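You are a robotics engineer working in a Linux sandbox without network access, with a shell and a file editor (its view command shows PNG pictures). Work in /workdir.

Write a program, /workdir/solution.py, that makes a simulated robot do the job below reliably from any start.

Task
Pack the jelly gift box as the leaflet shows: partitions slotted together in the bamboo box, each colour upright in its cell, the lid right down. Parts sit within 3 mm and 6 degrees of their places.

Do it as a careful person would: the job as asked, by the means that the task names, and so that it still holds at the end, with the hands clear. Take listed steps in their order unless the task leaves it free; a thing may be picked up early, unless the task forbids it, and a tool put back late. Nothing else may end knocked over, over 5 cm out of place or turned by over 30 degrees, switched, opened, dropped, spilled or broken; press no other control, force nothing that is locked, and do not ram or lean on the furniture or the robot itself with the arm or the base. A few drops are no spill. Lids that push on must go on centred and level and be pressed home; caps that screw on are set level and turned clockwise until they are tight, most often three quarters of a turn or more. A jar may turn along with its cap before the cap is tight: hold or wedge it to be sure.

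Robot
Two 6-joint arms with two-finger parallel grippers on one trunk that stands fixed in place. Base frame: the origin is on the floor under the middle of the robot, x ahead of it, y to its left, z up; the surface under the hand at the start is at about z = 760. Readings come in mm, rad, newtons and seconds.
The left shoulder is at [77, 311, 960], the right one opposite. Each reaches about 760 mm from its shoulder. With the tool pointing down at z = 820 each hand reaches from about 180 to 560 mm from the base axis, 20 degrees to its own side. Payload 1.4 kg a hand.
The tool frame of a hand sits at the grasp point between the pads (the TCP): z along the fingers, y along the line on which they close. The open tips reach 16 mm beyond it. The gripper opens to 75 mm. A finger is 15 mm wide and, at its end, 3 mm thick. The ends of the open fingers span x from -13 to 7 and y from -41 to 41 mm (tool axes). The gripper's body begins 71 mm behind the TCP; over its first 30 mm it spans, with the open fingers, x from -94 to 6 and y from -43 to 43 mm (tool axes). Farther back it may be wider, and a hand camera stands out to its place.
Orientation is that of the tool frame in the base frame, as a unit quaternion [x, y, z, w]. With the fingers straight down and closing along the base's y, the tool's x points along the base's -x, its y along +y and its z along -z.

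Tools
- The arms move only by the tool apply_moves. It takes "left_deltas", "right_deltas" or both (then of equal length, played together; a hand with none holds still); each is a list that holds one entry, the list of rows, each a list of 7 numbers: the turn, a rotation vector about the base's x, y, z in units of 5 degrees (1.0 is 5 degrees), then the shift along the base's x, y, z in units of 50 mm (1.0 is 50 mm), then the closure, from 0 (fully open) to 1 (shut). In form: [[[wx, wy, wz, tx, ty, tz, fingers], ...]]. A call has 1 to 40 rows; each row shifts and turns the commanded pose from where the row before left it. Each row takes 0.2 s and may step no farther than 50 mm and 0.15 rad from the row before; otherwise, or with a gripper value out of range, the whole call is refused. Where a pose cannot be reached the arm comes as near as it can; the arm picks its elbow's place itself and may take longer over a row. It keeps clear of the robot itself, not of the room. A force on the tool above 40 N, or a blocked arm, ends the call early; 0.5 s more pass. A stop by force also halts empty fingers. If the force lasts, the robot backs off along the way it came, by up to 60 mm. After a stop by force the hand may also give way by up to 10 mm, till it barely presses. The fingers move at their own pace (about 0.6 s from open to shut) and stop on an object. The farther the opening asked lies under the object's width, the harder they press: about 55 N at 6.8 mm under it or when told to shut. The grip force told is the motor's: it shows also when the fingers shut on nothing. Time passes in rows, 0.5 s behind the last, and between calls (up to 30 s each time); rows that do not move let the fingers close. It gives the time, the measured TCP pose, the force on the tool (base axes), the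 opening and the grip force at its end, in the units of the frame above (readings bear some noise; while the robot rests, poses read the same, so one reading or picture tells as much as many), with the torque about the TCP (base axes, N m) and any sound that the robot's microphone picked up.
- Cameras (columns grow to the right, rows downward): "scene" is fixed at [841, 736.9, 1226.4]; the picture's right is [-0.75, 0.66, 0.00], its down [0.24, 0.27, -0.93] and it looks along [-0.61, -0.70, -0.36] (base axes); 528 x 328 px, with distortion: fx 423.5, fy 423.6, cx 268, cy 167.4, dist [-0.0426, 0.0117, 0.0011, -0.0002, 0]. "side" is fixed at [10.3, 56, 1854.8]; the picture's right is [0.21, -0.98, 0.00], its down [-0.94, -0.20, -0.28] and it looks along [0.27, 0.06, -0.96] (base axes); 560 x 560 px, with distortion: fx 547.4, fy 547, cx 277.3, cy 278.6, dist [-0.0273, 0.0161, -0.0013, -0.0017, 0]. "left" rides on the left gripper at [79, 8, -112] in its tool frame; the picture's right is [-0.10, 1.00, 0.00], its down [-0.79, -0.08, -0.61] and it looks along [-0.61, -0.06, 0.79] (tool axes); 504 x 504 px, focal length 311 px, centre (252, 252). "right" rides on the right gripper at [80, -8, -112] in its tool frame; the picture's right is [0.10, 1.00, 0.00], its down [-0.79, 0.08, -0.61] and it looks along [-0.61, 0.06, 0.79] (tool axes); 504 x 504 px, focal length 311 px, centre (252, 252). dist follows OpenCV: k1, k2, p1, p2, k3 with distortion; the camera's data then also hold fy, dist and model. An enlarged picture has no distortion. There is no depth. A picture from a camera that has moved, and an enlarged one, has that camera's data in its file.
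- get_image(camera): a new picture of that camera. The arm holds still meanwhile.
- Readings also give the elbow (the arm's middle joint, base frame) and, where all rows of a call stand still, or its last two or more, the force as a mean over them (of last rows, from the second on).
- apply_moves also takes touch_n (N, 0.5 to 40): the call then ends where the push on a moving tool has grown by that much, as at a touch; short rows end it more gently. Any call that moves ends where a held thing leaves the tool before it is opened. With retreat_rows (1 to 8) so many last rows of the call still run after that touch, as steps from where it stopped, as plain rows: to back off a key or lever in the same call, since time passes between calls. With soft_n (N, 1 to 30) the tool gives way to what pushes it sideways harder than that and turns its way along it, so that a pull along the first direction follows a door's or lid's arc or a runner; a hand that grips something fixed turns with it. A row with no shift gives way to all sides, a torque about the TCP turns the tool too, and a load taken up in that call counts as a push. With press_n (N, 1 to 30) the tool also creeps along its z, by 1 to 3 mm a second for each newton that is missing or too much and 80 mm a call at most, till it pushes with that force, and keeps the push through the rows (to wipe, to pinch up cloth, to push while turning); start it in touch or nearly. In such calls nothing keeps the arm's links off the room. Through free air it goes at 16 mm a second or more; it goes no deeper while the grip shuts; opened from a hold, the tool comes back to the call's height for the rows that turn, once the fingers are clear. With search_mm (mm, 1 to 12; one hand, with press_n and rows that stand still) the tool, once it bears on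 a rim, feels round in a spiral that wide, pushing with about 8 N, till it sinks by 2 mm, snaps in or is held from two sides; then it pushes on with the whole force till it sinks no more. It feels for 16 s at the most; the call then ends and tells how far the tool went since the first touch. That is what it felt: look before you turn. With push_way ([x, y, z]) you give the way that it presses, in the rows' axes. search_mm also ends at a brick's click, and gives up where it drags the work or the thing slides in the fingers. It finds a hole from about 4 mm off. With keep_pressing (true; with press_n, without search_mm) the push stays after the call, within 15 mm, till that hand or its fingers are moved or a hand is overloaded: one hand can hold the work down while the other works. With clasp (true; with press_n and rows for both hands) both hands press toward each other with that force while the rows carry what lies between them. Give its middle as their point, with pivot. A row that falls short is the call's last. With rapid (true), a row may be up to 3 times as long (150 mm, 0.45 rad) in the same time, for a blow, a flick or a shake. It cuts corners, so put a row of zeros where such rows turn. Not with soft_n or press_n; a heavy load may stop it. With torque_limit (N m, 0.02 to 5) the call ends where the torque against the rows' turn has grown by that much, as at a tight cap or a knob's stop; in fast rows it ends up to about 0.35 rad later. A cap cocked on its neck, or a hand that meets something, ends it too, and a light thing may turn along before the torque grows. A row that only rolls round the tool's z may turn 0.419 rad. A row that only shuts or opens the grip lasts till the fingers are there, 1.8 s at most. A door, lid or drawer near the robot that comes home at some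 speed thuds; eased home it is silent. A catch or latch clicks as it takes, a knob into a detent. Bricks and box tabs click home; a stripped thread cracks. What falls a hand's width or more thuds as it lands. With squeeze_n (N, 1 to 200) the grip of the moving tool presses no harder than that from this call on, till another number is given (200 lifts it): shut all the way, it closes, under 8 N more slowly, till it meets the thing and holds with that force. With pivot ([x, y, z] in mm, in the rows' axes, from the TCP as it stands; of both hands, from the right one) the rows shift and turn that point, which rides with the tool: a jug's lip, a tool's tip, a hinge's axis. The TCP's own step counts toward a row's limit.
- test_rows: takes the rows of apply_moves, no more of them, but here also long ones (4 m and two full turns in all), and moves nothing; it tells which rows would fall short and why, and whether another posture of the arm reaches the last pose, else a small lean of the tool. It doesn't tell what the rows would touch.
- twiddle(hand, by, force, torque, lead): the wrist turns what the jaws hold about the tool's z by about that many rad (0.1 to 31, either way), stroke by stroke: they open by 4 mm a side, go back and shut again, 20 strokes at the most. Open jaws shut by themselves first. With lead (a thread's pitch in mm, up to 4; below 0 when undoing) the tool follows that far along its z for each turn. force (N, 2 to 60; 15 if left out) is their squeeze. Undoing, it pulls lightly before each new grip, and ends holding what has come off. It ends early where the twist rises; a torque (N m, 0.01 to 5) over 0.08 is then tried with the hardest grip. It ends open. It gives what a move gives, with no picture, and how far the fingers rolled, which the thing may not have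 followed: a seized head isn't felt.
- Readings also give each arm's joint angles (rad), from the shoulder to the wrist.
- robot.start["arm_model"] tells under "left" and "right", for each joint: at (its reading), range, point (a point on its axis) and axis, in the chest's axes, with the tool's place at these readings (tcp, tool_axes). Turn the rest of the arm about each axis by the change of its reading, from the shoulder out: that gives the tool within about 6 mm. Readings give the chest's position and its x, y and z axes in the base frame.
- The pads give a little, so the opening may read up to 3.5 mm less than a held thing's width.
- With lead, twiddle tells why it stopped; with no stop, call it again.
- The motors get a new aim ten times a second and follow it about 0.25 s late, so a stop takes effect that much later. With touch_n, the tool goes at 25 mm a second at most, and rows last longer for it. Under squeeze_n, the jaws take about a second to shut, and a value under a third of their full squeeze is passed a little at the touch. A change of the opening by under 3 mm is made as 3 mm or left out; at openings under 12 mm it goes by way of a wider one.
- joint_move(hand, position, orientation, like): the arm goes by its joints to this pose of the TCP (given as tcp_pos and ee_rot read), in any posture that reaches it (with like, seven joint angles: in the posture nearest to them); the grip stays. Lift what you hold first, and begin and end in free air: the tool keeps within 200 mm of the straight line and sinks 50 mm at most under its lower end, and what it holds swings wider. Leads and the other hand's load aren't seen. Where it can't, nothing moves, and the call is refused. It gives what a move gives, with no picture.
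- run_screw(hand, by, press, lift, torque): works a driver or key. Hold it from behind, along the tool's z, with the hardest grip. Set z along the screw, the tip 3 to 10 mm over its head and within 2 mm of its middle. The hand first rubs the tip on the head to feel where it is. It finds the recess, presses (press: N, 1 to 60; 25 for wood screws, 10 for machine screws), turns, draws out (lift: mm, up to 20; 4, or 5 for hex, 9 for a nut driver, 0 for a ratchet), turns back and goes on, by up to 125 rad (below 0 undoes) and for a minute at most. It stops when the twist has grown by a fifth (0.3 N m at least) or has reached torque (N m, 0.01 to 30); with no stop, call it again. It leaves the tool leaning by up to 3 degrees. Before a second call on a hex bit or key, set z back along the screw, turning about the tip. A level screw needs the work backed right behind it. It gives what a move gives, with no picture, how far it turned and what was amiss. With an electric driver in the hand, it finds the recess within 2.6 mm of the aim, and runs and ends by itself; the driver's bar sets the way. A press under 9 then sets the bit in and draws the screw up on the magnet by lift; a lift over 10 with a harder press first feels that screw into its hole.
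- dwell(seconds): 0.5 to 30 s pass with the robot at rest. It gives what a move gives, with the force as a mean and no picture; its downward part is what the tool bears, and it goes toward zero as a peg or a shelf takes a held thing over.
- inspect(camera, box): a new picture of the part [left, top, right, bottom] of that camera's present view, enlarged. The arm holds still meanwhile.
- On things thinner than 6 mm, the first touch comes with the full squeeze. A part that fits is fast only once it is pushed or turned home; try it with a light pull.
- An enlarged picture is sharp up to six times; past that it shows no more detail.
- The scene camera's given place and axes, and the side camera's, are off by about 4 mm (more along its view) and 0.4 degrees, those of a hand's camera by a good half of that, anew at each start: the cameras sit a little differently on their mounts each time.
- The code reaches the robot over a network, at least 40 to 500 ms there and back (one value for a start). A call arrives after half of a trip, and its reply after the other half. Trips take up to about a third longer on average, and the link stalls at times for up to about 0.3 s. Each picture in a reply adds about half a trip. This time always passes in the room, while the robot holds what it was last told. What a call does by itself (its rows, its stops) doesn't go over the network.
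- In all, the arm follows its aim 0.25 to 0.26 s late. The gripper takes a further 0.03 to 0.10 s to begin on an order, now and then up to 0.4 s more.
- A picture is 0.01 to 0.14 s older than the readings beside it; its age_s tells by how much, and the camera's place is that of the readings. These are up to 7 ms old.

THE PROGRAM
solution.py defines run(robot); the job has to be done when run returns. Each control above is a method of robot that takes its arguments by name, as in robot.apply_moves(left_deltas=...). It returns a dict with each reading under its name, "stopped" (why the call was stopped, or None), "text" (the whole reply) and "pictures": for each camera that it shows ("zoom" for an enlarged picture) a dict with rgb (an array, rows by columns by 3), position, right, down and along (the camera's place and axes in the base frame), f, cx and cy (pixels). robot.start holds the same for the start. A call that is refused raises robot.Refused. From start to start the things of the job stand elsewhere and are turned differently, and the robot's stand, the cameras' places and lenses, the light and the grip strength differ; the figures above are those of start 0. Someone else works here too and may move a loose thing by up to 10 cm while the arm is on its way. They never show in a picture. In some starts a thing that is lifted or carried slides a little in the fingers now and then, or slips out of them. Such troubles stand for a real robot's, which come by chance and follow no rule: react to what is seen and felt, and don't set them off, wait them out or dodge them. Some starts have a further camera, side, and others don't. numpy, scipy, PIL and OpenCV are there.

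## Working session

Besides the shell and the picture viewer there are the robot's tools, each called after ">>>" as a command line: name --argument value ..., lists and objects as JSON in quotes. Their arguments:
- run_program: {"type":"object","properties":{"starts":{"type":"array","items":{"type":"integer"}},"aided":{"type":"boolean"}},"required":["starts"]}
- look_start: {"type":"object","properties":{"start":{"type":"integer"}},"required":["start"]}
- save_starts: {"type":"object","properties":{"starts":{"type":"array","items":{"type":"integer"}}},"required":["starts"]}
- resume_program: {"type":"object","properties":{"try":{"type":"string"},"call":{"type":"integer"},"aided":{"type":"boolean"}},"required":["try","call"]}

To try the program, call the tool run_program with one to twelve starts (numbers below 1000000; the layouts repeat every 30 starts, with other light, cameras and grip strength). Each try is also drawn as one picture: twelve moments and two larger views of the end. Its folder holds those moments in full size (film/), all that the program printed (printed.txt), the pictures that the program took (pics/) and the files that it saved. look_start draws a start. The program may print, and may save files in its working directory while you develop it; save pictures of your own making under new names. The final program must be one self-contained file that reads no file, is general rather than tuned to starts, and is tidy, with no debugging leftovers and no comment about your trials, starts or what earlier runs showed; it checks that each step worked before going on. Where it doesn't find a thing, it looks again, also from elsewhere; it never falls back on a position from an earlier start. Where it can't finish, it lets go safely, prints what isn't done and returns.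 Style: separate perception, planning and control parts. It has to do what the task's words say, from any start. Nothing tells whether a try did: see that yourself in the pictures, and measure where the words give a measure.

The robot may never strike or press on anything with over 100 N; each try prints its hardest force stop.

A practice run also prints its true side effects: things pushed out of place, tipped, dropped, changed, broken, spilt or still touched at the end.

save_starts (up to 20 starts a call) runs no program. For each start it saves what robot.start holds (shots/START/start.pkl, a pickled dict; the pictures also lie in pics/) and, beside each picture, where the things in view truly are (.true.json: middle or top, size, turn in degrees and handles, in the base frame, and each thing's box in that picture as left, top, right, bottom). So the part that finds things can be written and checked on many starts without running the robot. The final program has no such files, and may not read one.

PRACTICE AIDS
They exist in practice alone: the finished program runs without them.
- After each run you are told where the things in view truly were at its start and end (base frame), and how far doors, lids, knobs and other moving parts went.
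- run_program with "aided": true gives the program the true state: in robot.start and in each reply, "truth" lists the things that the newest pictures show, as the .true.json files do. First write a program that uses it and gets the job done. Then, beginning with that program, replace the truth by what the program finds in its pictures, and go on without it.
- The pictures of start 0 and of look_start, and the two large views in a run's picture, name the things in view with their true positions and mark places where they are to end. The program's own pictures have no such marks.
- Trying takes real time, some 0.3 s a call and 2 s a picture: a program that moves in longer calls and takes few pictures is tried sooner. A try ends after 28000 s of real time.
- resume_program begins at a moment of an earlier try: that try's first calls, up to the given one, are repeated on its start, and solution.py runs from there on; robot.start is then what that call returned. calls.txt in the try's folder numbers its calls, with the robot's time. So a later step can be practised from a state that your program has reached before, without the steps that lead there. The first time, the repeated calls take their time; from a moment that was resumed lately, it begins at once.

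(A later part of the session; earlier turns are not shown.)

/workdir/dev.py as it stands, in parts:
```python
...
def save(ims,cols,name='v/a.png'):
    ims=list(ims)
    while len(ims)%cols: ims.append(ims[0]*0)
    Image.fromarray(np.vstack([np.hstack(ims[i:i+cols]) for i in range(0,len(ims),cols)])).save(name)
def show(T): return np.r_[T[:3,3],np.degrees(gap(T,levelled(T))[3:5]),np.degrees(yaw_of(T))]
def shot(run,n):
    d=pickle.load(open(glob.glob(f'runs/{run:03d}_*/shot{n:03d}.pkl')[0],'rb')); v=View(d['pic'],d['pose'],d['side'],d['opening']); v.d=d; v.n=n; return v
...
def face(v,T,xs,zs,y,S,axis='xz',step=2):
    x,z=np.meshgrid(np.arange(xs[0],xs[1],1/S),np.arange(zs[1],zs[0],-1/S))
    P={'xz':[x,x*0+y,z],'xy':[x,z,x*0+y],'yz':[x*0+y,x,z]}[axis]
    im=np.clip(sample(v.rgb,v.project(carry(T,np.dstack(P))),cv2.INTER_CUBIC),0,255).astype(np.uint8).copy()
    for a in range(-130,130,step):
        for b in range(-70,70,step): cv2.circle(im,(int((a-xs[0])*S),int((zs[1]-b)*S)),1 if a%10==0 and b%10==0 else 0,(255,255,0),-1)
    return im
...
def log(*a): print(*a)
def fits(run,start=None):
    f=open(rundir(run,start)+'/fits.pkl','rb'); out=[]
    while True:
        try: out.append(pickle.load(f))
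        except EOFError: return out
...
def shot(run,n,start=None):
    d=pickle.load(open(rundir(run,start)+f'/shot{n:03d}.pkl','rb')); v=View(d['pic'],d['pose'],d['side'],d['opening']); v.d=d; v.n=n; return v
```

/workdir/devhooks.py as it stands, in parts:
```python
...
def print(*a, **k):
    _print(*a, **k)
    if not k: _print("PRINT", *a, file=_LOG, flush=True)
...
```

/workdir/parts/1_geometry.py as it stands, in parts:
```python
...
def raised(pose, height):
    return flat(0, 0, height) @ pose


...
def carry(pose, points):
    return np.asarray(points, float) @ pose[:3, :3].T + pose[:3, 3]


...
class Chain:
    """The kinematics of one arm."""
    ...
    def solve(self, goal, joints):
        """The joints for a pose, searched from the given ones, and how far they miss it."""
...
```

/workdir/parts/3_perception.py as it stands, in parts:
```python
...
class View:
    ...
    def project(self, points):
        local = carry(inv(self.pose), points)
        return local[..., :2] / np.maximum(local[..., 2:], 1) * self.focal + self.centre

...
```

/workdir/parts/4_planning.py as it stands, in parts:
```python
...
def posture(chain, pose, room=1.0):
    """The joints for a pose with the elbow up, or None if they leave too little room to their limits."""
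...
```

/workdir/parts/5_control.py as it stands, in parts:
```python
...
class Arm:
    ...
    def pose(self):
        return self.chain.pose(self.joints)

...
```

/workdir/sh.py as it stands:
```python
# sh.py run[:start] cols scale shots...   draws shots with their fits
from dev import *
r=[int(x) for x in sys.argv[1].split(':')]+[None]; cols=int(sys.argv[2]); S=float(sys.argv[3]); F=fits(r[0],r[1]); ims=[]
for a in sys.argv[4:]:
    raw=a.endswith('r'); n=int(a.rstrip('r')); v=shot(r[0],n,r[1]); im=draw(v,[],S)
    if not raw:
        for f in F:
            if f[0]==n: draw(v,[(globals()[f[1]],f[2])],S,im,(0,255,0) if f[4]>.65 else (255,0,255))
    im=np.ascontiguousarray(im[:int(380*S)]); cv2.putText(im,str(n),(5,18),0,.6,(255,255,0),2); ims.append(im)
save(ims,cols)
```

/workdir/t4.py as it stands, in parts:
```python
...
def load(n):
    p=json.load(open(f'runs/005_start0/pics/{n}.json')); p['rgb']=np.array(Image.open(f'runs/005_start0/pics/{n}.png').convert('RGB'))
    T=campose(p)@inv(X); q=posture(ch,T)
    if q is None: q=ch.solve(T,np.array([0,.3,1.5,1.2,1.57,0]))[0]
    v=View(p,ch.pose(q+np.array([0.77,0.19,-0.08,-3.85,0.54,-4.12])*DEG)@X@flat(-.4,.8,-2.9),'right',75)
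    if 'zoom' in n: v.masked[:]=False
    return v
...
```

View /workdir/v/a.png

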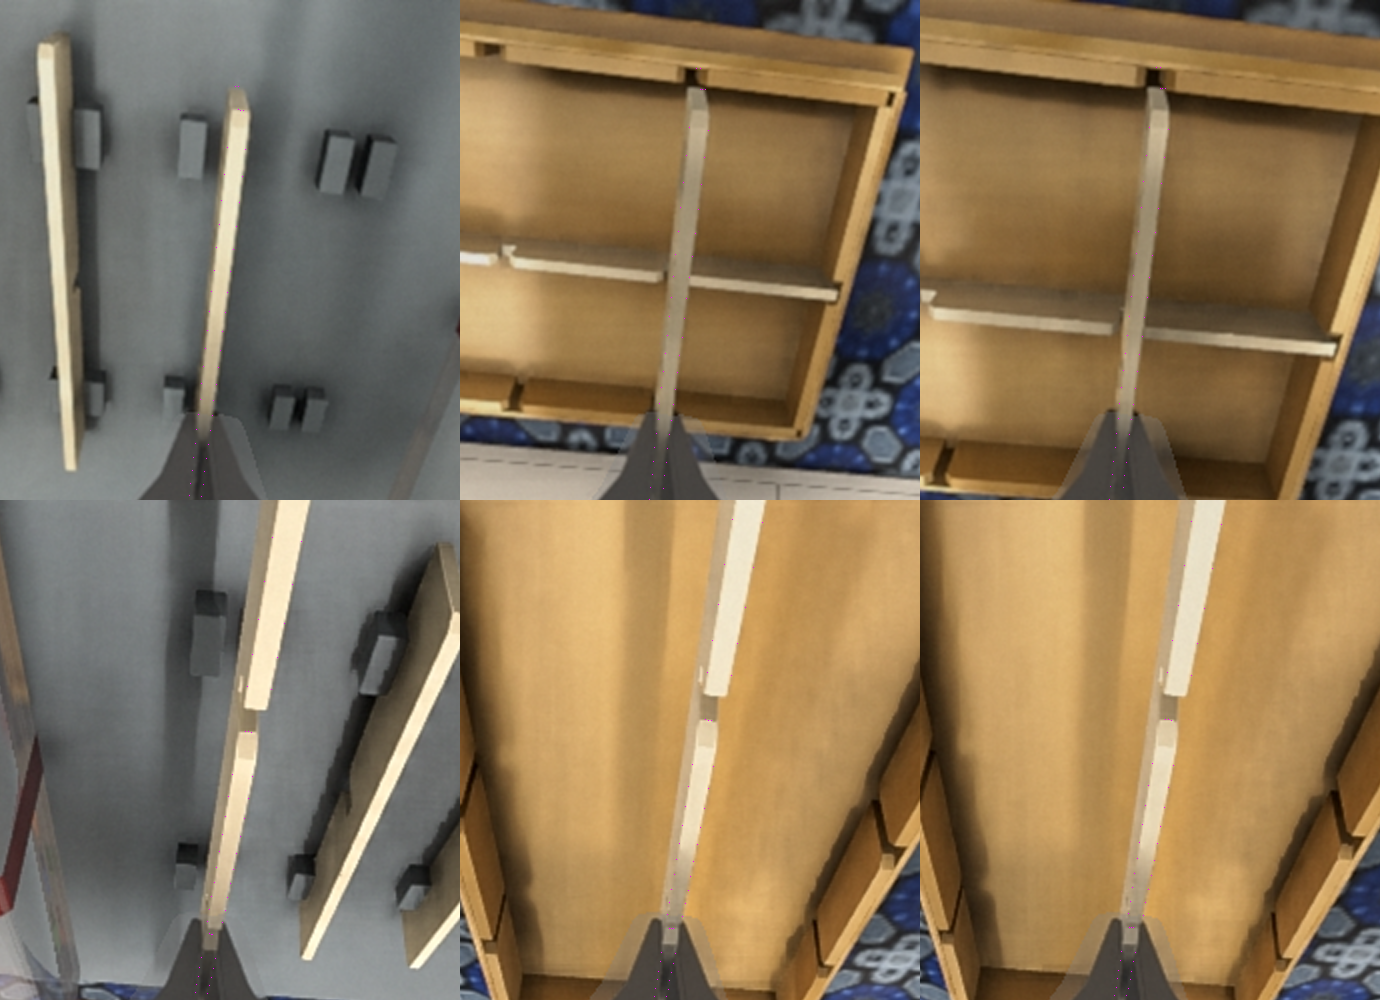

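```bash
cd /workdir && grep -A22 "===== purple cup 0" runs/021_start19/log.txt | cut -c1-150 | grep -v "^stroke" | head -30; echo; grep -A200 "===== green cup 0" runs/021_start5/log.txt | cut -c1-150 | grep -v "^stroke\|BOX"| head -90
```

```text
===== purple cup 0
    #51 CUP [326.4 279.2 762.1   0.    0.    0. ] 1.00 60 err [-2.6  4.2 -1.9] yaw 80.0 tilt 0
    #51 CUP [260.4 267.1 762.5   0.    0.    0. ] 1.00 60 err [-2.6  4.1 -1.5] yaw -40.0 tilt 0
    #51 CUP [299.1 361.7 762.7  -0.    0.   -0. ] 1.00 60 err [-2.9  3.7 -1.3] yaw 81.0 tilt 0
    #51 CUP [380.2 357.1 762.2  -0.    0.1  -0. ] 1.00 60 err [-2.7  4.2 -1.8] yaw 160.0 tilt 0
    #51 CUP [405.2 290.6 762.3   0.    0.1   0. ] 1.00 57 err [-2.8  4.6 -1.7] yaw -174.0 tilt 0
    #51 CUP [248.3 333.  763.9  -0.    0.   -0. ] 1.00 28 err [-2.7  4.  -0.1] yaw -80.0 tilt 0
    #52 CUP [261.  265.7 761.7   0.    0.1  15.7] 1.00 60 err [-2.   2.7 -2.3] yaw -40.0 tilt 0
at grip [-0.1 -0.8 -0.7]
gripped 33.1 [ 1.1 -0.7  1.3]
    #53 CUP [270.8 265.1 792.8   0.2  -1.7  15.7] 1.00 40 err [ 2.3  3.  -5.3] yaw -40.0 tilt 1
held moved [ 6.  -1.1  0.   0.  -0.5 -0. ]
    #54 CUP [341.8 -55.3 815.6  -0.6   0.2 -52. ] 0.47 19 err [ 2.9 -3.1 -4.4] yaw -108.0 tilt 3
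PRINT Trying again: the purple cup is not seen in the hand
===== purple cup 1
    #55 CUP [338.  -55.8 821.5  -0.7   0.  -52.4] 0.49 20 err [ 2.  -1.6 -5.5] yaw -108.0 tilt 6
PRINT Trying again: the purple cup is not seen in the hand
===== purple cup 2
    #56 CUP [337.8 -56.8 820.1  -0.3  -0.  -52.5] 0.49 20 err [ 1.8 -1.7 -4.9] yaw -108.0 tilt 6
PRINT Trying again: the purple cup is not seen in the hand
===== purple cup 3

===== green cup 0
    #89 CUP [424.8 158.1 760.8   0.1   0.1   0. ] 1.00 60 err [ 7.8  5.1 -3.2] yaw -47.0 tilt 0
    #89 CUP [445.  217.1 761.4   0.    0.1   0. ] 1.00 60 err [ 8.1  5.1 -2.6] yaw -79.0 tilt 0
    #89 CUP [497.7 246.5 761.6  -0.    0.1  -0. ] 1.00 60 err [ 7.7  4.5 -2.4] yaw -168.0 tilt 0
    #89 CUP [494.   94.9 761.5   0.1   0.1   0. ] 1.00 60 err [ 7.1  4.8 -2.5] yaw 113.0 tilt 0
    #89 CUP [555.  231.  762.    0.    0.1   0. ] 1.00 60 err [ 8.  4. -2.] yaw 153.0 tilt 0
    #89 CUP [574.9 170.5 762.3   0.    0.1   0. ] 1.00 56 err [ 6.9  4.5 -1.7] yaw 46.0 tilt 0
    #90 CUP [576.1 168.8 760.2   0.1   0.1 -14.1] 1.00 60 err [ 8.2  2.8 -3.8] yaw 46.0 tilt 0
at grip [-0.   1.7  0.3]
gripped 33.5 [0.7 0.9 3. ]
    #91 CUP [580.7 165.7 787.4  -0.    1.1 -13.9] 0.62 25 err [12.1 -0.3 -5.6] yaw 46.0 tilt 0
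PRINT Trying again: the green cup is not seen in the hand
===== green cup 1
    #92 CUP [ 433.5 -132.   819.5   -0.5    0.7  -49.2] 0.70 28 err [10.7 -3.8 -2.5] yaw 11.0 tilt 0
held moved [ 5.5 -0.3  0.  -0.1  0.4 -0. ]
line up 16.4 [ 5.7 -5.1 54.6 -0.7  0.2 -0.5]
    #93 CUP [ 433.4 -124.9  771.1   -0.7   -0.4  -48.8] 0.83 35 err [10.3 -4.7 -2.9] yaw 11.0 tilt 1
held moved [ 0.9  0.1 -0.  -0.  -0.9 -0. ]
line up 0.9 [ 0.5  0.7  6.3 -0.2 -0.7 -0.1]
lowered [-1.   0.6 -1.8 -2.9  1.6 -1.9] [-3.5  4.6  0.4]
    #94 CUP [ 433.  -125.6  764.8   -0.5   -0.4  -48.6] 0.98 41 err [10.9 -4.5 -3.2] yaw 11.0 tilt 1
held moved [ 0.4  0.1  0.   0.1 -0.6 -0. ]
standing [ 0.8 -0.4 -0.   0.1 -0.5  0.2]
    #95 CUP [ 431.4 -120.3  765.2   -0.3   -0.1  -89.7] 1.00 60 err [ 8.4 -0.2  0.2] yaw 12.0 tilt 0
seated 4.9 0.2 [-4.1 -2.4 -0.2  0.1 -0.2 -0. ]
    #96 CUP [ 431.3 -120.   764.3   -0.3   -0.1  -48.5] 1.00 60 err [ 8.2  0.1 -0.7] yaw 12.0 tilt 0
at grip [0.1 0.1 0.7]
gripped 33.3 [0.3 0.3 2.3]
    #97 CUP [ 432.7 -121.8  788.8   -0.3    0.1  -48.4] 1.00 39 err [10.8 -3.7 -1.2] yaw 12.0 tilt 1
held moved [ 5.   0.1  0.   0.  -0.4 -0. ]
===== green cup 2
    #98 CUP [ 431.9 -122.6  815.7   -0.     0.1  -48.5] 1.00 39 err [10.9 -3.6 -2.3] yaw 11.0 tilt 1
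held moved [ 0.3  0.1  0.   0.  -0.3 -0. ]
line up 13.7 [-2.5  0.  50.9  0.   0.   0.2]
    #99 CUP [ 433.5 -125.1  771.    -0.4    0.1  -49. ] 1.00 39 err [10.5 -4.  -3. ] yaw 11.0 tilt 1
held moved [ 0.1  0.   0.   0.  -0.1 -0. ]
line up 0.7 [ 0.5  0.4  6.4 -0.2 -0.1 -0.3]
lowered [ 0.1 -0.7  0.2 -4.  -1.8 -2.7] [-4.9  7.   1.9]
    #100 CUP [ 429.8 -121.1  764.9    0.5    0.5  -48.6] 1.00 38 err [ 7.9 -1.3 -0.1] yaw 11.0 tilt 1
held moved [-3.7  0.4 -0.   0.   0.6  0. ]
standing [-4.8  0.3  0.   0.   0.8  0.1]
    #101 CUP [ 429.7 -121.   770.     0.8    0.6  -48.4] 1.00 38 err [ 7.9 -1.3  0. ] yaw 12.0 tilt 1
held moved [-0.2  0.  -0.   0.   0.3  0. ]
line up 5.2 [-5.2  0.2  4.3  0.2  1.2  0.3]
    #102 CUP [ 431.7 -125.   771.9   -0.3    0.2  -48.6] 1.00 38 err [ 8.7 -0.9 -0.1] yaw 11.0 tilt 0
held moved [ 0.  0. -0.  0. -0. -0.]
line up 1.5 [-1.  -1.   7.2 -0.3 -0.   0. ]
    #103 CUP [ 432.8 -124.3  769.6    0.     0.1  -48.8] 1.00 38 err [ 8.9 -1.3 -0.4] yaw 11.0 tilt 0
held moved [-0.  0. -0.  0.  0.  0.]
line up 0.8 [-0.6  0.3  4.5 -0.   0.2 -0.1]
lowered [-0.7  0.1 -1.5 -0.6  2.2  2. ] [0.9 0.  1.5]
    #104 CUP [ 432.5 -124.5  764.7   -0.1    0.   -48.8] 1.00 38 err [ 7.5 -0.5 -0.3] yaw 11.0 tilt 0
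held moved [-0.6  0.  -0.   0.   0.2  0. ]
standing [-0.4  0.1 -0.   0.   0.1 -0.1]
    #105 CUP [ 433.4 -123.7  765.5   -0.2   -0.1  -89.7] 1.00 60 err [8.3 0.4 0.5] yaw 11.0 tilt 0
seated 0.7 0.1 [-0.4 -0.4 -0.   0.1 -0.1 -0. ]
===== orange cup 0
    #106 CUP [424.7 157.8 760.7   0.1   0.1   0. ] 1.00 60 err [ 7.7  4.8 -3.3] yaw -47.0 tilt 0
    #106 CUP [445.  216.8 761.1   0.    0.1   0. ] 1.00 60 err [ 8.   4.8 -2.9] yaw -79.0 tilt 0
    #106 CUP [497.5 246.1 761.5   0.    0.1   0. ] 1.00 60 err [ 7.6  4.1 -2.5] yaw -168.0 tilt 0
    #106 CUP [493.9  94.6 761.2   0.1   0.1   0. ] 1.00 60 err [ 7.   4.6 -2.8] yaw 113.0 tilt 0
    #106 CUP [554.8 230.7 761.8   0.    0.1   0. ] 1.00 60 err [ 7.8  3.7 -2.2] yaw 153.0 tilt 0
    #107 CUP [494.3  91.2 760.6   0.1   0.2 -25.3] 1.00 60 err [ 7.3  1.2 -3.4] yaw 113.0 tilt 0
at grip [0.3 1.2 0.1]
gripped 33.3 [1.5 0.6 2.5]
    #108 CUP [497.   87.9 788.3   0.3   0.8 -25. ] 0.70 28 err [10.3 -0.2 -5.7] yaw 113.0 tilt 0
held moved [ 4.4  0.1  0.  -0.   0.2 -0. ]
    #109 CUP [ 382.8 -126.5  818.    -1.    -0.1  -52.9] 1.00 40 err [ 9.8 -3.1 -2. ] yaw 85.0 tilt 1
held moved [ 1.   0.1 -0.   0.  -1.  -0. ]
line up 14.3 [ 2.4  0.2 52.8 -0.4 -0.8  0. ]
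    #110 CUP [ 379.9 -123.6  770.3   -0.7   -0.5  -52.7] 1.00 40 err [ 8.8 -3.4 -1.7] yaw 89.0 tilt 1
held moved [-0.4  0.  -0.   0.  -0.9 -0. ]
line up 2.2 [-2.   0.7  4.7  0.  -0.7  0.2]
    #111 CUP [ 380.  -125.3  771.9   -0.6   -0.2  -53.1] 1.00 40 err [ 8.9 -4.1 -2.1] yaw 88.0 tilt 1
held moved [ 0.3  0.1 -0.   0.1 -0.4 -0. ]
line up 0.7 [-0.5 -0.4  6.5 -0.2 -0.5 -0.1]
lowered [-1.2  2.9 -3.2 10.9  6.6  1.7] [-3.5  6.4 -0.5]
    #112 CUP [ 382.  -130.4  765.4   -1.2   -0.6  -53.1] 0.88 35 err [ 8.8 -6.  -3.6] yaw 88.0 tilt 1
held moved [ 1.7 -0.3 -0.   0.  -0.4 -0. ]
standing [ 4.8 -1.   0.  -0.2 -1.2 -0.1]
    #113 CUP [ 381.3 -129.4  774.    -1.2   -0.5  -53.1] 0.95 38 err [ 9.2 -6.1 -3. ] yaw 88.0 tilt 1
held moved [ 0.3  0.1 -0.   0.  -0.3 -0. ]
line up 3.2 [ 3.  -0.9  7.9 -0.2 -1.2 -0.1]
    #114 CUP [ 379.5 -126.2  773.4    0.1   -0.   -53. ] 1.00 40 err [10.5 -5.2 -3.6] yaw 88.0 tilt 3
held moved [ 0.1  0.1  0.   0.  -0.2 -0. ]
line up 1.4 [-0.5 -1.2  7.7  0.1  0.1 -0.1]
    #115 CUP [ 380.2 -125.8  770.1   -0.    -0.2  -52.7] 1.00 40 err [10.1 -4.8 -2.9] yaw 89.0 tilt 2
held moved [ 0.1  0.1  0.   0.  -0.1 -0. ]
line up 1.0 [-0.4 -0.6  4.1  0.2 -0.1  0.2]
lowered [ 1.5 -0.1  2.4 -4.6 -0.2 -1.6] [-3.5  5.6  0.9]
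```

```bash
cd /workdir && cat > t7.py <<'E'
from dev import *
rows=[]
for run,st in ((21,0),(21,2),(21,5),(21,19),(17,9)):
    F=[f for f in fits(run,st) if f[1]=='SHORT' and f[2][2,3]>785]
    print(st,[f[0] for f in F])
    ims=[]
    for f in F[:6]:
        v=shot(run,f[0],st); u=v.project(carry(f[2],[-53.5,0,10])).round().astype(int)
        c=v.rgb[max(u[1]-22,0):,u[0]-14:][:50,:28]
        ch=np.log((c[...,2]+2)/(c[...,0]+2))
        fing=np.median(v.rgb[320:350,200:230].reshape(-1,3),0)
        print('  ',f[0],'finger %.2f'%np.log(fing[2]/fing[0]),(100*ch[::2,13:16].mean(1)).round().astype(int))
        a=cv2.resize(c.astype(np.uint8),None,fx=4,fy=4,interpolation=cv2.INTER_CUBIC)
        b=cv2.resize(np.clip(255-np.abs(ch+.33)*600,0,255).astype(np.uint8),None,fx=4,fy=4,interpolation=cv2.INTER_CUBIC)
        ims.append(np.hstack([a,np.dstack([b]*3)]))
    while len(ims)<6: ims.append(ims[0]*0)
    rows+=ims
save(rows,6)
E
python t7.py
```

```text
0 [21, 22, 23, 27, 28, 29, 33, 34, 35]
   21 finger -0.15 [  4   3   1 -17 -27 -31 -32 -31 -31 -30 -32 -30 -30 -30 -30 -30 -30 -30 -31 -33 -28 -28 -29 -28 -29]
   22 finger -0.18 [-70 -70 -71 -58 -37 -33 -32 -32 -33 -34 -33 -33 -34 -33 -33 -32 -33 -33 -33 -35 -31 -31 -30 -31 -31]
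   23 finger -0.20 [-82 -76 -77 -55 -33 -32 -32 -32 -33 -31 -33 -32 -32 -32 -32 -32 -33 -31 -31 -35 -30 -30 -30 -30 -30]
   27 finger -0.13 [  3   4   4   5   4  -3 -22 -30 -31 -30 -29 -31 -31 -31 -30 -30 -33 -25 -25 -25 -25 -24 -14 -11 -11]
   28 finger -0.11 [-68 -66 -65 -66 -65 -58 -41 -31 -30 -30 -31 -30 -31 -29 -30 -31 -32 -30 -33 -33 -34 -33 -32 -31 -31]
   29 finger -0.14 [ -74  -75  -69  -58 -126 -149  -36  -29  -30  -31  -31  -31  -30  -30  -29  -28  -31  -34  -31  -33  -33  -33  -33  -32  -33]
2 [25, 26, 27, 28, 29, 30, 31, 32, 33, 34, 35, 36, 37, 38, 39, 40, 41, 42, 43, 44]
   25 finger -0.12 [  3   4   5   4   4   4   4   5   2 -10 -23 -24 -24 -24 -26 -24 -25 -26 -25 -20 -19 -19 -19 -18 -18]
   26 finger -0.16 [ -68  -69  -68  -73  -67  -73  -80  -70  -59 -105  -91  -96  -91  -83  -28  -28  -29  -30  -30  -30  -31  -31  -31  -31  -30]
   27 finger -0.14 [ -68  -67  -68  -68  -70  -75  -77  -75  -62  -76 -110  -87  -84 -118  -38  -29  -30  -30  -31  -34  -30  -31  -31  -31  -29]
   28 finger -0.14 [ -65  -71  -67  -76  -79  -71  -75  -80  -80  -76  -70 -148 -116  -98  -36  -29  -30  -31  -30  -32  -31  -31  -31  -32  -29]
   29 finger -0.12 [ -64  -67  -65  -72  -75  -76  -69  -59  -99 -143  -95 -101 -136 -138  -32  -29  -30  -30  -31  -33  -30  -31  -31  -31  -29]
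   30 finger -0.14 [ -67  -69  -67  -67  -76  -69  -75  -77  -75  -68  -59 -232 -132 -125  -39  -31  -30  -31  -31  -33  -30  -31  -31  -31  -29]
5 [36, 37, 38, 39, 40, 44, 45, 46, 47, 48, 49, 50, 51, 52, 53, 54, 58, 59, 60, 61, 62, 63, 64, 65, 66]
   36 finger -0.04 [ 12  13  13  13  12  14  12  12   2 -22 -24 -23 -24 -24 -20 -23 -23 -23 -22 -19 -20 -20 -20 -21 -21]
   37 finger -0.06 [ -57  -56  -55  -57  -63  -65  -69  -73  -48 -194  -72  -73  -74  -79  -22  -27  -26  -26  -27  -28  -25  -25  -26  -25  -24]
   38 finger -0.06 [ -55  -54  -54  -75  -62  -70  -70  -73  -55  -61 -110 -111  -80 -118  -26  -28  -29  -28  -26  -31  -25  -26  -25  -25  -26]
   39 finger -0.06 [ -53  -56  -72  -63  -71  -71  -56 -120 -101 -100  -82  -61  -86  -75  -23  -26  -26  -26  -26  -28  -25  -25  -25  -25  -25]
   40 finger -0.06 [-56 -58 -77 -66 -69 -70 -68 -59 -45 -90 -82 -72 -78 -94 -29 -29 -31 -28 -27 -31 -24 -25 -25 -26 -25]
   44 finger -0.02 [ 13  14  14  14  14  14  14  14   8 -14 -22 -23 -22 -22 -28 -22 -23 -23 -23 -20 -20 -19 -19 -19 -20]
19 [21, 22, 23, 24, 28, 29, 30, 34, 35, 36]
   21 finger -0.09 [  5   6   6   6   6   5   5   3 -16 -30 -30 -31 -31 -31 -31 -26 -26 -26 -25 -20 -20 -20 -20 -20 -20]
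   22 finger -0.13 [-58 -63 -59 -67 -68 -50 -40 -84 -69 -29 -29 -29 -29 -30 -26  -4   0   0   0   0   0   0   0   0   0]
   23 finger -0.14 [-62 -61 -63 -70 -64 -68 -68 -62 -40 -31 -30 -29 -30 -30 -21  -8  -7  -8  -7  -4  -3  -3  -3  -3  -3]
   24 finger -0.13 [-58 -65 -61 -69 -69 -66 -44 -44 -33 -30 -29 -30 -30 -30 -20  -8  -8  -7  -7  -4  -3  -3  -3  -4  -4]
   28 finger -0.08 [  5   5   5   6   6   6   5   5  -7 -28 -31 -30 -30 -30 -35 -25 -26 -26 -25 -18 -17 -17 -17 -17 -17]
   29 finger -0.10 [-71 -67 -62 -49 -69 -61 -58 -57 -46 -33 -30 -29 -28 -30 -34 -22 -24 -24 -23  -6  -3  -3  -3  -4  -3]
9 [23, 24, 25, 30, 31, 32, 37, 38, 39]
   23 finger -0.03 [  5   6   5 -18 -22 -29 -29 -28 -28 -28 -28 -29 -28 -28 -28 -29 -29 -30 -30 -30 -32 -26 -27 -28 -27]
   24 finger -0.14 [-72 -72 -72 -68 -47 -31 -31 -31 -30 -30 -30 -32 -30 -31 -31 -31 -31 -31 -31 -31 -35 -29 -30 -30 -30]
   25 finger -0.15 [-89 -86 -83 -75 -39 -30 -30 -29 -29 -30 -31 -30 -29 -31 -30 -30 -31 -32 -31 -31 -35 -30 -31 -31 -30]
   30 finger -0.06 [  6   5   5   6   6   5  -5 -23 -28 -28 -29 -28 -28 -28 -28 -28 -30 -31 -27 -28 -28 -28 -28 -25 -25]
   31 finger -0.09 [-71 -70 -69 -70 -70 -71 -57 -36 -28 -29 -29 -27 -28 -28 -28 -29 -29 -31 -32 -33 -31 -32 -31 -31 -32]
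   32 finger -0.11 [ -65  -96 -131 -123 -106 -100  -30  -26  -27  -27  -28  -28  -26  -29  -27  -27  -30  -31  -35  -35  -35  -34  -32  -33  -33]
```

View /workdir/v/a.png

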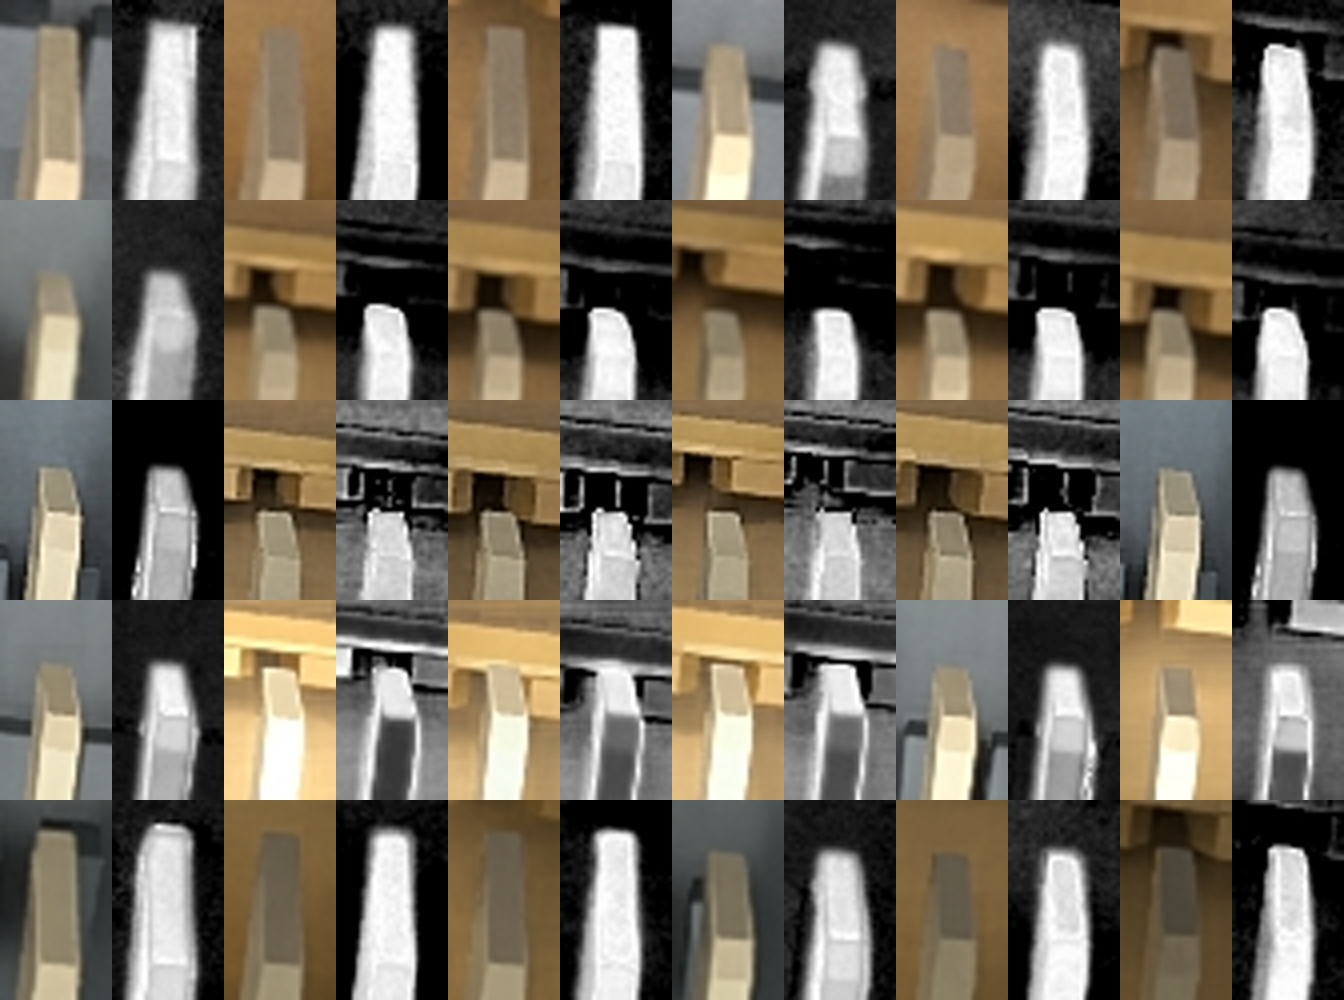

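```bash
cd /workdir && cat > t7.py <<'E'
from dev import *
ims=[]
for run,st,n,nm in ((21,18,29,'LONG'),(21,18,30,'LONG'),(21,16,28,'LONG'),(21,2,25,'SHORT')):
    v=shot(run,n,st); f=[f for f in fits(run,st) if f[0]==n-(n in(30,25)) and f[1]==nm][0]
    print(carry(inv(f[2]),v.pose[:3,3]))
    for z in (0,10):
        ims.append(face(v,f[2],(-110,110),(-15,15),z,5,'xy',10))
save(ims,1)
E
python t7.py
```

```text
[-112.35  -10.57  136.44]
[-109.06   -7.53  121.57]
[ -5.92 -95.99 324.5 ]
[-74.96  -4.92 165.4 ]
```

View /workdir/v/a.png

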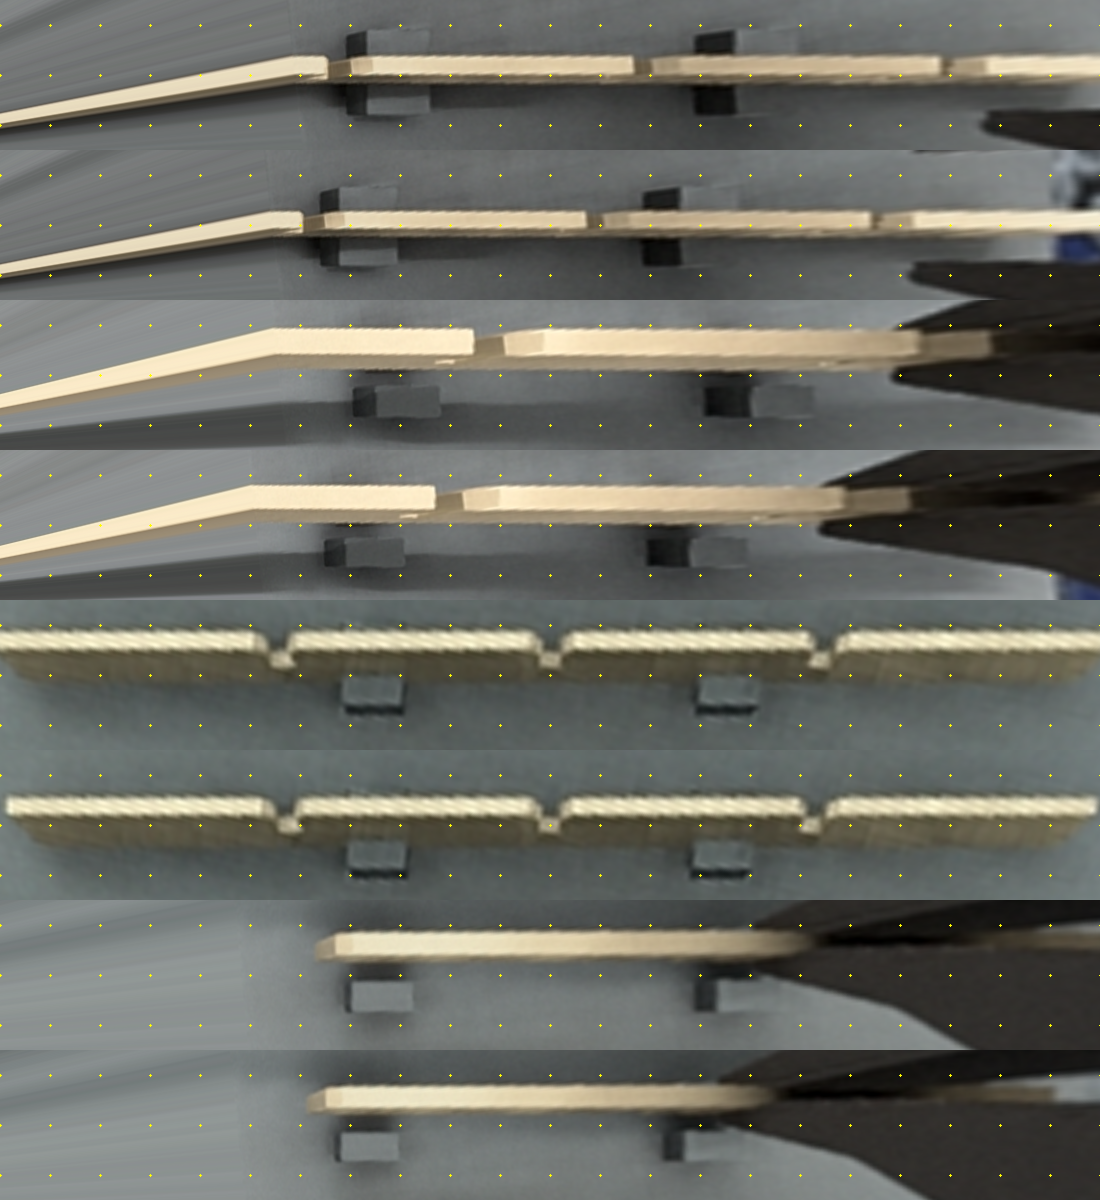

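```bash
cd /workdir && cat > t7.py <<'E'
from dev import *
st=pickle.load(open('shots/18/start.pkl','rb')); c=Chain(st,'right')
v=shot(21,35,18); T=v.d['tool']; print(show(T))
q=posture(c,T,0.1); print(q, c.limits.T); print(1e3*(q-c.solve(raised(T,16),q)[0]))
v=shot(21,27,2); T=v.d['tool']; q=posture(c,T,0.1); print(q); print(1e3*(q-c.solve(raised(T,16),q)[0]))
E
python t7.py; for s in 0 2 5 18 19; do echo $s; grep "^stroke" runs/021_start$s/log.txt | tr -d '[]' | awk '{n++; a+=$3*$3; b+=$4*$4; c+=$5*$5} END{print n, sqrt(a/n), sqrt(b/n), sqrt(c/n)}'; done; grep "^stroke" runs/021_start18/log.txt | head -40 | tail -28
```

```text
[472.06  53.32 823.34   1.33 176.09 -90.41]
[ 0.67  1.09  0.78  1.    1.26 -0.85] [[-2.58 -1.54  0.03 -1.54  0.03 -2.06]
 [ 3.02  2.06  3.05  1.54  3.11  2.06]]
[ -0.     4.23  55.32 -59.55   0.     0.  ]
[0.56 0.83 1.29 1.02 1.56 0.55]
[  0.   19.8  30.5 -50.3   0.   -0. ]
0
68 0.925854 0.865601 0.967714
2
39 0.721288 0.683505 0.997433
5
85 0.826403 0.89561 1.84116
18
78 1.31027 1.0285 3.77522
19
24 1.06007 0.937639 0.972111
stroke 1.7 [ 0.6  0.4  4.6  1.9 -5.2  0.3]
stroke 1.1 [-0.6 -0.4 -2.1 -2.   1.9  1.8]
stroke 2.3 [-1.7 -1.2 -1.3  2.1  3.2 -1.5]
stroke 0.8 [ 0.   0.9 -0.2 -1.2 -2.7 -1.1]
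stroke 3.7 [  1.5   1.8   7.5   5.1 -12.   -1.4]
stroke 1.1 [ 0.3 -0.6  0.3 -0.7 -5.5 -4.2]
stroke 0.5 [-0.3 -0.5  0.6  2.3 -0.4 -0.5]
stroke 1.9 [ 0.8  1.2  3.   4.6 -4.8  0.9]
stroke 2.8 [ 2.   0.8  4.   6.  -9.4  2.8]
stroke 1.6 [-0.5 -0.4 -4.3 -2.8  2.8 -0.3]
stroke 1.9 [ 1.   1.2  1.9  7.6  1.3 -1. ]
stroke 2.5 [-0.9 -1.  -5.  -8.3 10.2  0.1]
stroke 1.4 [-0.2 -0.9 -3.5 -0.8  3.2 -1.6]
stroke 1.0 [ 0.4  0.6  1.2  0.7 -4.7  1.2]
stroke 1.7 [-0.8 -0.8 -3.3 -5.4  4.8 -2.5]
stroke 0.6 [ 0.3  0.2  0.3 -0.1  1.4  2.5]
stroke 2.8 [  1.1   2.    1.7   3.4 -10.6   4.5]
stroke 2.0 [ 1.4 -1.2  2.1  0.9 -0.4 -2.2]
stroke 2.4 [ 1.2  1.2  3.2  5.3 -6.1  3.8]
stroke 1.7 [-1.2 -0.9 -0.7 -2.1  4.8  0.4]
stroke 0.9 [-0.2 -0.1  2.4  0.4 -2.3 -3.6]
stroke 2.1 [ 1.3  0.3  4.1 10.1 -2.3  0.2]
stroke 1.3 [-0.9 -0.1 -1.7 -7.3  0.4  1.4]
stroke 0.6 [ 0.3  0.2 -1.3 -2.7  5.4 -2.2]
stroke 3.6 [ 1.6  1.7  6.4 11.8 -8.2 -1.3]
stroke 3.2 [  1.    2.1   5.9   5.8 -11.3  -0.2]
stroke 4.7 [  3.4   1.5   5.7  10.4 -13.2   3.6]
stroke 1.8 [ 0.7  0.3  4.1  6.2 -8.1 -1. ]
```

```bash
cd /workdir && for s in 0 5 19; do echo $s; grep -h "^at grip\|^gripped" runs/021_start$s/log.txt | paste - - ; done; grep -h "^at grip\|^gripped" runs/017_start9/log.txt | paste - -
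```

```text
0
at grip [ 1.9  0.4 -0.8]	gripped 1.9 [-0.4  0.3 -0.7]
at grip [ 0.5 -1.  -0.1]	gripped 1.9 [ 0.5 -0.6  0.1]
at grip [-0.3 -0.2  0.2]	gripped 1.9 [-0.2 -0.2  0.6]
at grip [ 0.3 -0.8  1.1]	gripped 1.9 [ 0.  -0.3  1.1]
at grip [ 0.9 -0.1 -0.3]	gripped 33.4 [ 1.8 -1.8  2.3]
at grip [ 1.4  0.5 -0.2]	gripped 33.4 [ 2.5 -0.4  1.4]
at grip [0.6 0.6 0.9]	gripped 33.4 [1.6 0.6 2.4]
at grip [1.2 0.6 0.8]	gripped 33.6 [ 1.4 -0.2  2.1]
at grip [ 2.   1.4 -0.1]	gripped 33.4 [2.5 0.8 1.5]
at grip [ 1.4  0.8 -0.1]	gripped 33.6 [1.6 0.8 0.4]
at grip [ 0.2  0.8 -0.3]	gripped 33.1 [ 0.7 -0.3  1.5]
at grip [0.5 0.1 0.9]	gripped 33.1 [1.1 0.6 1.5]
at grip [ 1.3 -0.3  0.2]	gripped 46.8 [ 1.1 -0.4  1.9]
5
at grip [ 0.7 -1.   0.6]	gripped 2.0 [ 0.4 -1.   0.8]
at grip [0.7 0.1 0.5]	gripped 2.0 [0.6 0.2 0.7]
at grip [ 0.3 -0.4  0.4]	gripped 2.0 [ 0.1 -0.1  0.8]
at grip [-0.3 -0.7  0.9]	gripped 2.0 [-0.3 -0.4  1.4]
at grip [ 0.6 -0.5 -0.1]	gripped 33.3 [ 0.3 -0.1  0.2]
at grip [0.5 0.1 0.2]	gripped 33.3 [0.6 0.6 3.3]
at grip [-0.   1.7  0.3]	gripped 33.5 [0.7 0.9 3. ]
at grip [0.1 0.1 0.7]	gripped 33.3 [0.3 0.3 2.3]
at grip [0.3 1.2 0.1]	gripped 33.3 [1.5 0.6 2.5]
19
at grip [ 0.6 -1.   1.8]	gripped 2.1 [ 0.  -0.7  1.7]
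at grip [0.3 0.5 0.4]	gripped 2.1 [0.7 0.7 1.2]
at grip [1.1 0.2 0.4]	gripped 2.1 [0.8 0.2 0.5]
at grip [1.  0.4 0. ]	gripped 2.1 [0.9 0.9 0.8]
at grip [0.5 1.  0.3]	gripped 33.1 [ 1.5 -0.3  2.6]
at grip [-0.1 -0.8 -0.7]	gripped 33.1 [ 1.1 -0.7  1.3]
at grip [ 0.4  0.  -0.1]	gripped 2.0 [ 0.3 -0.   0.1]
at grip [-0.4 -0.3 -0.6]	gripped 2.0 [ 0.5 -0.2  0.1]
at grip [-0.4  0.1 -0.2]	gripped 2.2 [ 0.8 -0.4  0.3]
at grip [ 0.7 -0.7 -0.4]	gripped 2.2 [ 1.6 -0.8  0.7]
at grip [ 0.5 -0.4  0.7]	gripped 33.6 [ 1.6 -1.2  2.4]
at grip [-0.4  1.3  0.3]	gripped 33.3 [0.1 0.8 1.8]
at grip [-0.2  1.2 -0. ]	gripped 33.0 [0.8 0.7 1.8]
at grip [ 0.7  0.4 -0.3]	gripped 33.6 [ 0.8  0.6 -0.3]
at grip [0.2 1.5 0.3]	gripped 33.6 [1.  1.  0.6]
at grip [-0.2  0.8  0.3]	gripped 33.0 [0.4 0.2 2.9]
at grip [ 0.2  0.  -0.5]	gripped 33.6 [1.1 0.5 1.7]
at grip [-1.1  1.1 -0.8]	gripped 33.0 [0.8 0.9 1.3]
at grip [-0.5 -0.3 -1. ]	gripped 46.8 [ 0.5 -0.4  2.7]
```

```bash
cd /workdir && sed -n '/===== long partition 0/,/===== short partition 1/p' runs/021_start2/log.txt | cut -c1-150 | grep -v "^stroke\|BOX"; python sh.py 21:2 3 1.2 14 15 22
```

```text
===== long partition 0
    #13 LONG [ 259.8 -370.6  766.    -0.    -0.   -90.2] 0.97 105 err [-18.2  -0.6  -0. ] yaw -90.0 tilt 0
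    #14 LONG [ 258.8 -367.8  766.2   -0.    -0.   -90.3] 0.92 69 err [-19.2   2.2   0.2] yaw -90.0 tilt 0
    #14 SHORT [ 225.  -368.5  765.3    0.     0.   -90.5] 0.97 56 err [15.   1.5 -0.7] yaw -90.0 tilt 0
    #14 SHORT [ 191.7 -367.3  767.1    0.     0.   -90.5] 0.95 53 err [15.7  2.7  1.1] yaw -90.0 tilt 0
    #14 SHORT [ 157.2 -368.3  766.1    0.     0.   -90.6] 0.94 50 err [-18.8   1.7   0.1] yaw -90.0 tilt 0
at grip [ 1.  -0.5 -0.4]
gripped 1.9 [ 1.6 -0.4  0.1]
board shift 40
    #15 LONG [ 299.4 -371.6  797.1   -1.3   -0.   -89.4] 0.92 33 err [-17.6   1.6  -0.9] yaw -89.0 tilt 1
held moved [ 0.1  1.4 -0.5 -0.1  0.1 -0. ]
    #16 LONG [ 384.2 -109.4  842.4   -2.2    0.7   90.4] 0.86 31 err [-11.7   0.    0.4] yaw 91.0 tilt 2
held moved [ 0.  -0.1 -0.2  0.   0.  -0. ]
line up 14.2 [ 0.8 -1.9 77.8  0.8  2.4  0.4]
    #17 LONG [ 382.3 -110.7  795.7   -2.4   -0.1   90.3] 0.89 32 err [-11.7   0.8   0.7] yaw 91.0 tilt 2
held moved [ 0.   0.  -0.1  0.   0.   0. ]
line up 1.2 [-0.4 -0.3 30.8 -0.1  2.6  0.2]
    #18 LONG [ 382.9 -110.4  797.    -2.2    0.2   90.2] 0.89 32 err [-12.   1.   0.] yaw 90.0 tilt 2
held moved [ 0.  0. -0.  0.  0.  0.]
line up 1.5 [-0.2 -0.9 32.1  0.3  2.3  0.1]
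    #19 LONG [ 382.2 -111.2  796.    -2.1   -0.1   90.2] 0.89 32 err [-11.8   1.2   0. ] yaw 91.0 tilt 2
held moved [-0. -0.  0.  0.  0. -0.]
line up 0.7 [-0.7 -0.2 31.2 -0.1  2.3  0.1]
lowered [0.7 0.4 0.  7.2 1.1 3.6] [ 0.3 -0.8  1.4]
lowered [-0.2  2.  -0.4  8.9 -3.1  4.2] [-3.4 -4.2  0.6]
lowered [ 0.3  1.8 -0.6 10.5  1.8 -6.3] [ 4.   3.4 -1.8]
lowered [ 0.6  1.9 -4.7  9.   0.4 -4.9] [-1.8 -0.7  4.4]
    #20 LONG [ 383.4 -110.7  765.9   -0.1   -0.5  -89.9] 0.94 101 err [-10.6   0.3   0.9] yaw 91.0 tilt 0
seated 0.2 1.2 [ 0.1 -0.   1.1  0.3 -0.1 -0. ]
===== short partition 0
    #21 SHORT [ 251.3 -368.4  765.7   -0.    -0.   -89.4] 1.00 56 err [15.3  0.6 -0.3] yaw -89.0 tilt 0
    #21 SHORT [ 217.4 -368.6  765.5    0.    -0.   -89.4] 1.00 56 err [15.4  1.4 -0.5] yaw -89.0 tilt 0
    #21 SHORT [ 183.5 -368.9  765.7    0.    -0.   -89.4] 1.00 56 err [-18.5   1.1  -0.3] yaw -89.0 tilt 0
    #21 SHORT [ 386.7 -234.   766.1   -0.     0.    -2.1] 0.60 35 err [116.7 135.    0.1] yaw -89.0 tilt 0
    #21 SHORT [ 341.1 -308.9  765.9   -0.     0.   -89.4] 0.91 51 err [71.1 60.1 -0.1] yaw -89.0 tilt 0
    #22 SHORT [ 340.7 -307.1  765.8   -0.     0.   -89.4] 0.11 6 err [70.7 61.9 -0.2] yaw -89.0 tilt 0
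PRINT Trying again: the short partition is not where it was
===== short partition 1
```

View /workdir/v/a.png

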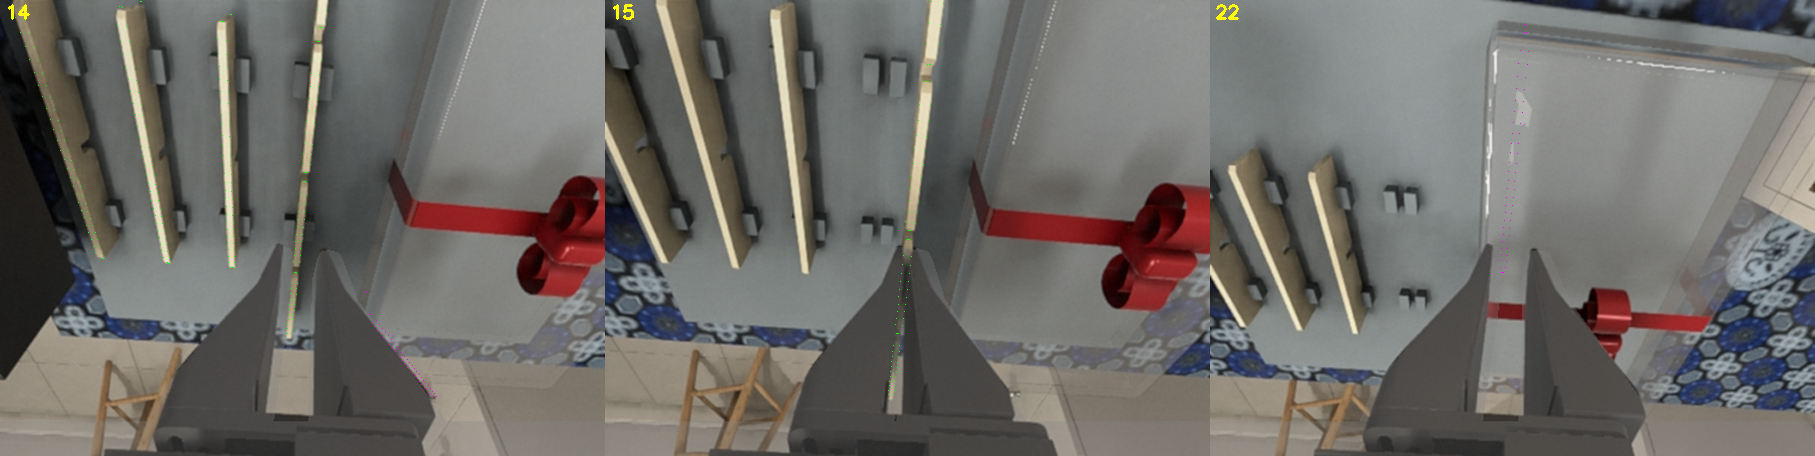

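```bash
cd /workdir && ls runs/021_start2 runs/021_start2/film | grep -v shot; python sh.py 21:2 2 1.4 13r 21r; python -c "
import pickle
for n in (13,21): print([(t['name'],t['centre'],t.get('size')) for t in pickle.load(open('runs/021_start2/shot%03d.pkl'%n,'rb'))['truth'] if 'partition b' in t['name'] or 'leaf' in t['name'] or 'lid' in t['name']])"
```

```text
runs/021_start2:
calls.txt
film
film.png
fits.pkl
log.txt
pics
printed.txt
solution.py

runs/021_start2/film:
00_0s.png
01_20s.png
02_39s.png
03_56s.png
04_90s.png
05_109s.png
06_146s.png
07_172s.png
08_207s.png
09_247s.png
10_290s.png
11_324s.png
[('clear lid', [383.0, -370.0, 799.0], [228.0, 124.0, 67.0]), ('partition board', [305.0, -370.0, 767.0], [240.0, 300.0, 14.0])]
[('clear lid', [408.0, -367.0, 799.0], [228.0, 124.0, 67.0]), ('partition board', [331.0, -368.0, 767.0], [240.0, 300.0, 14.0])]
```

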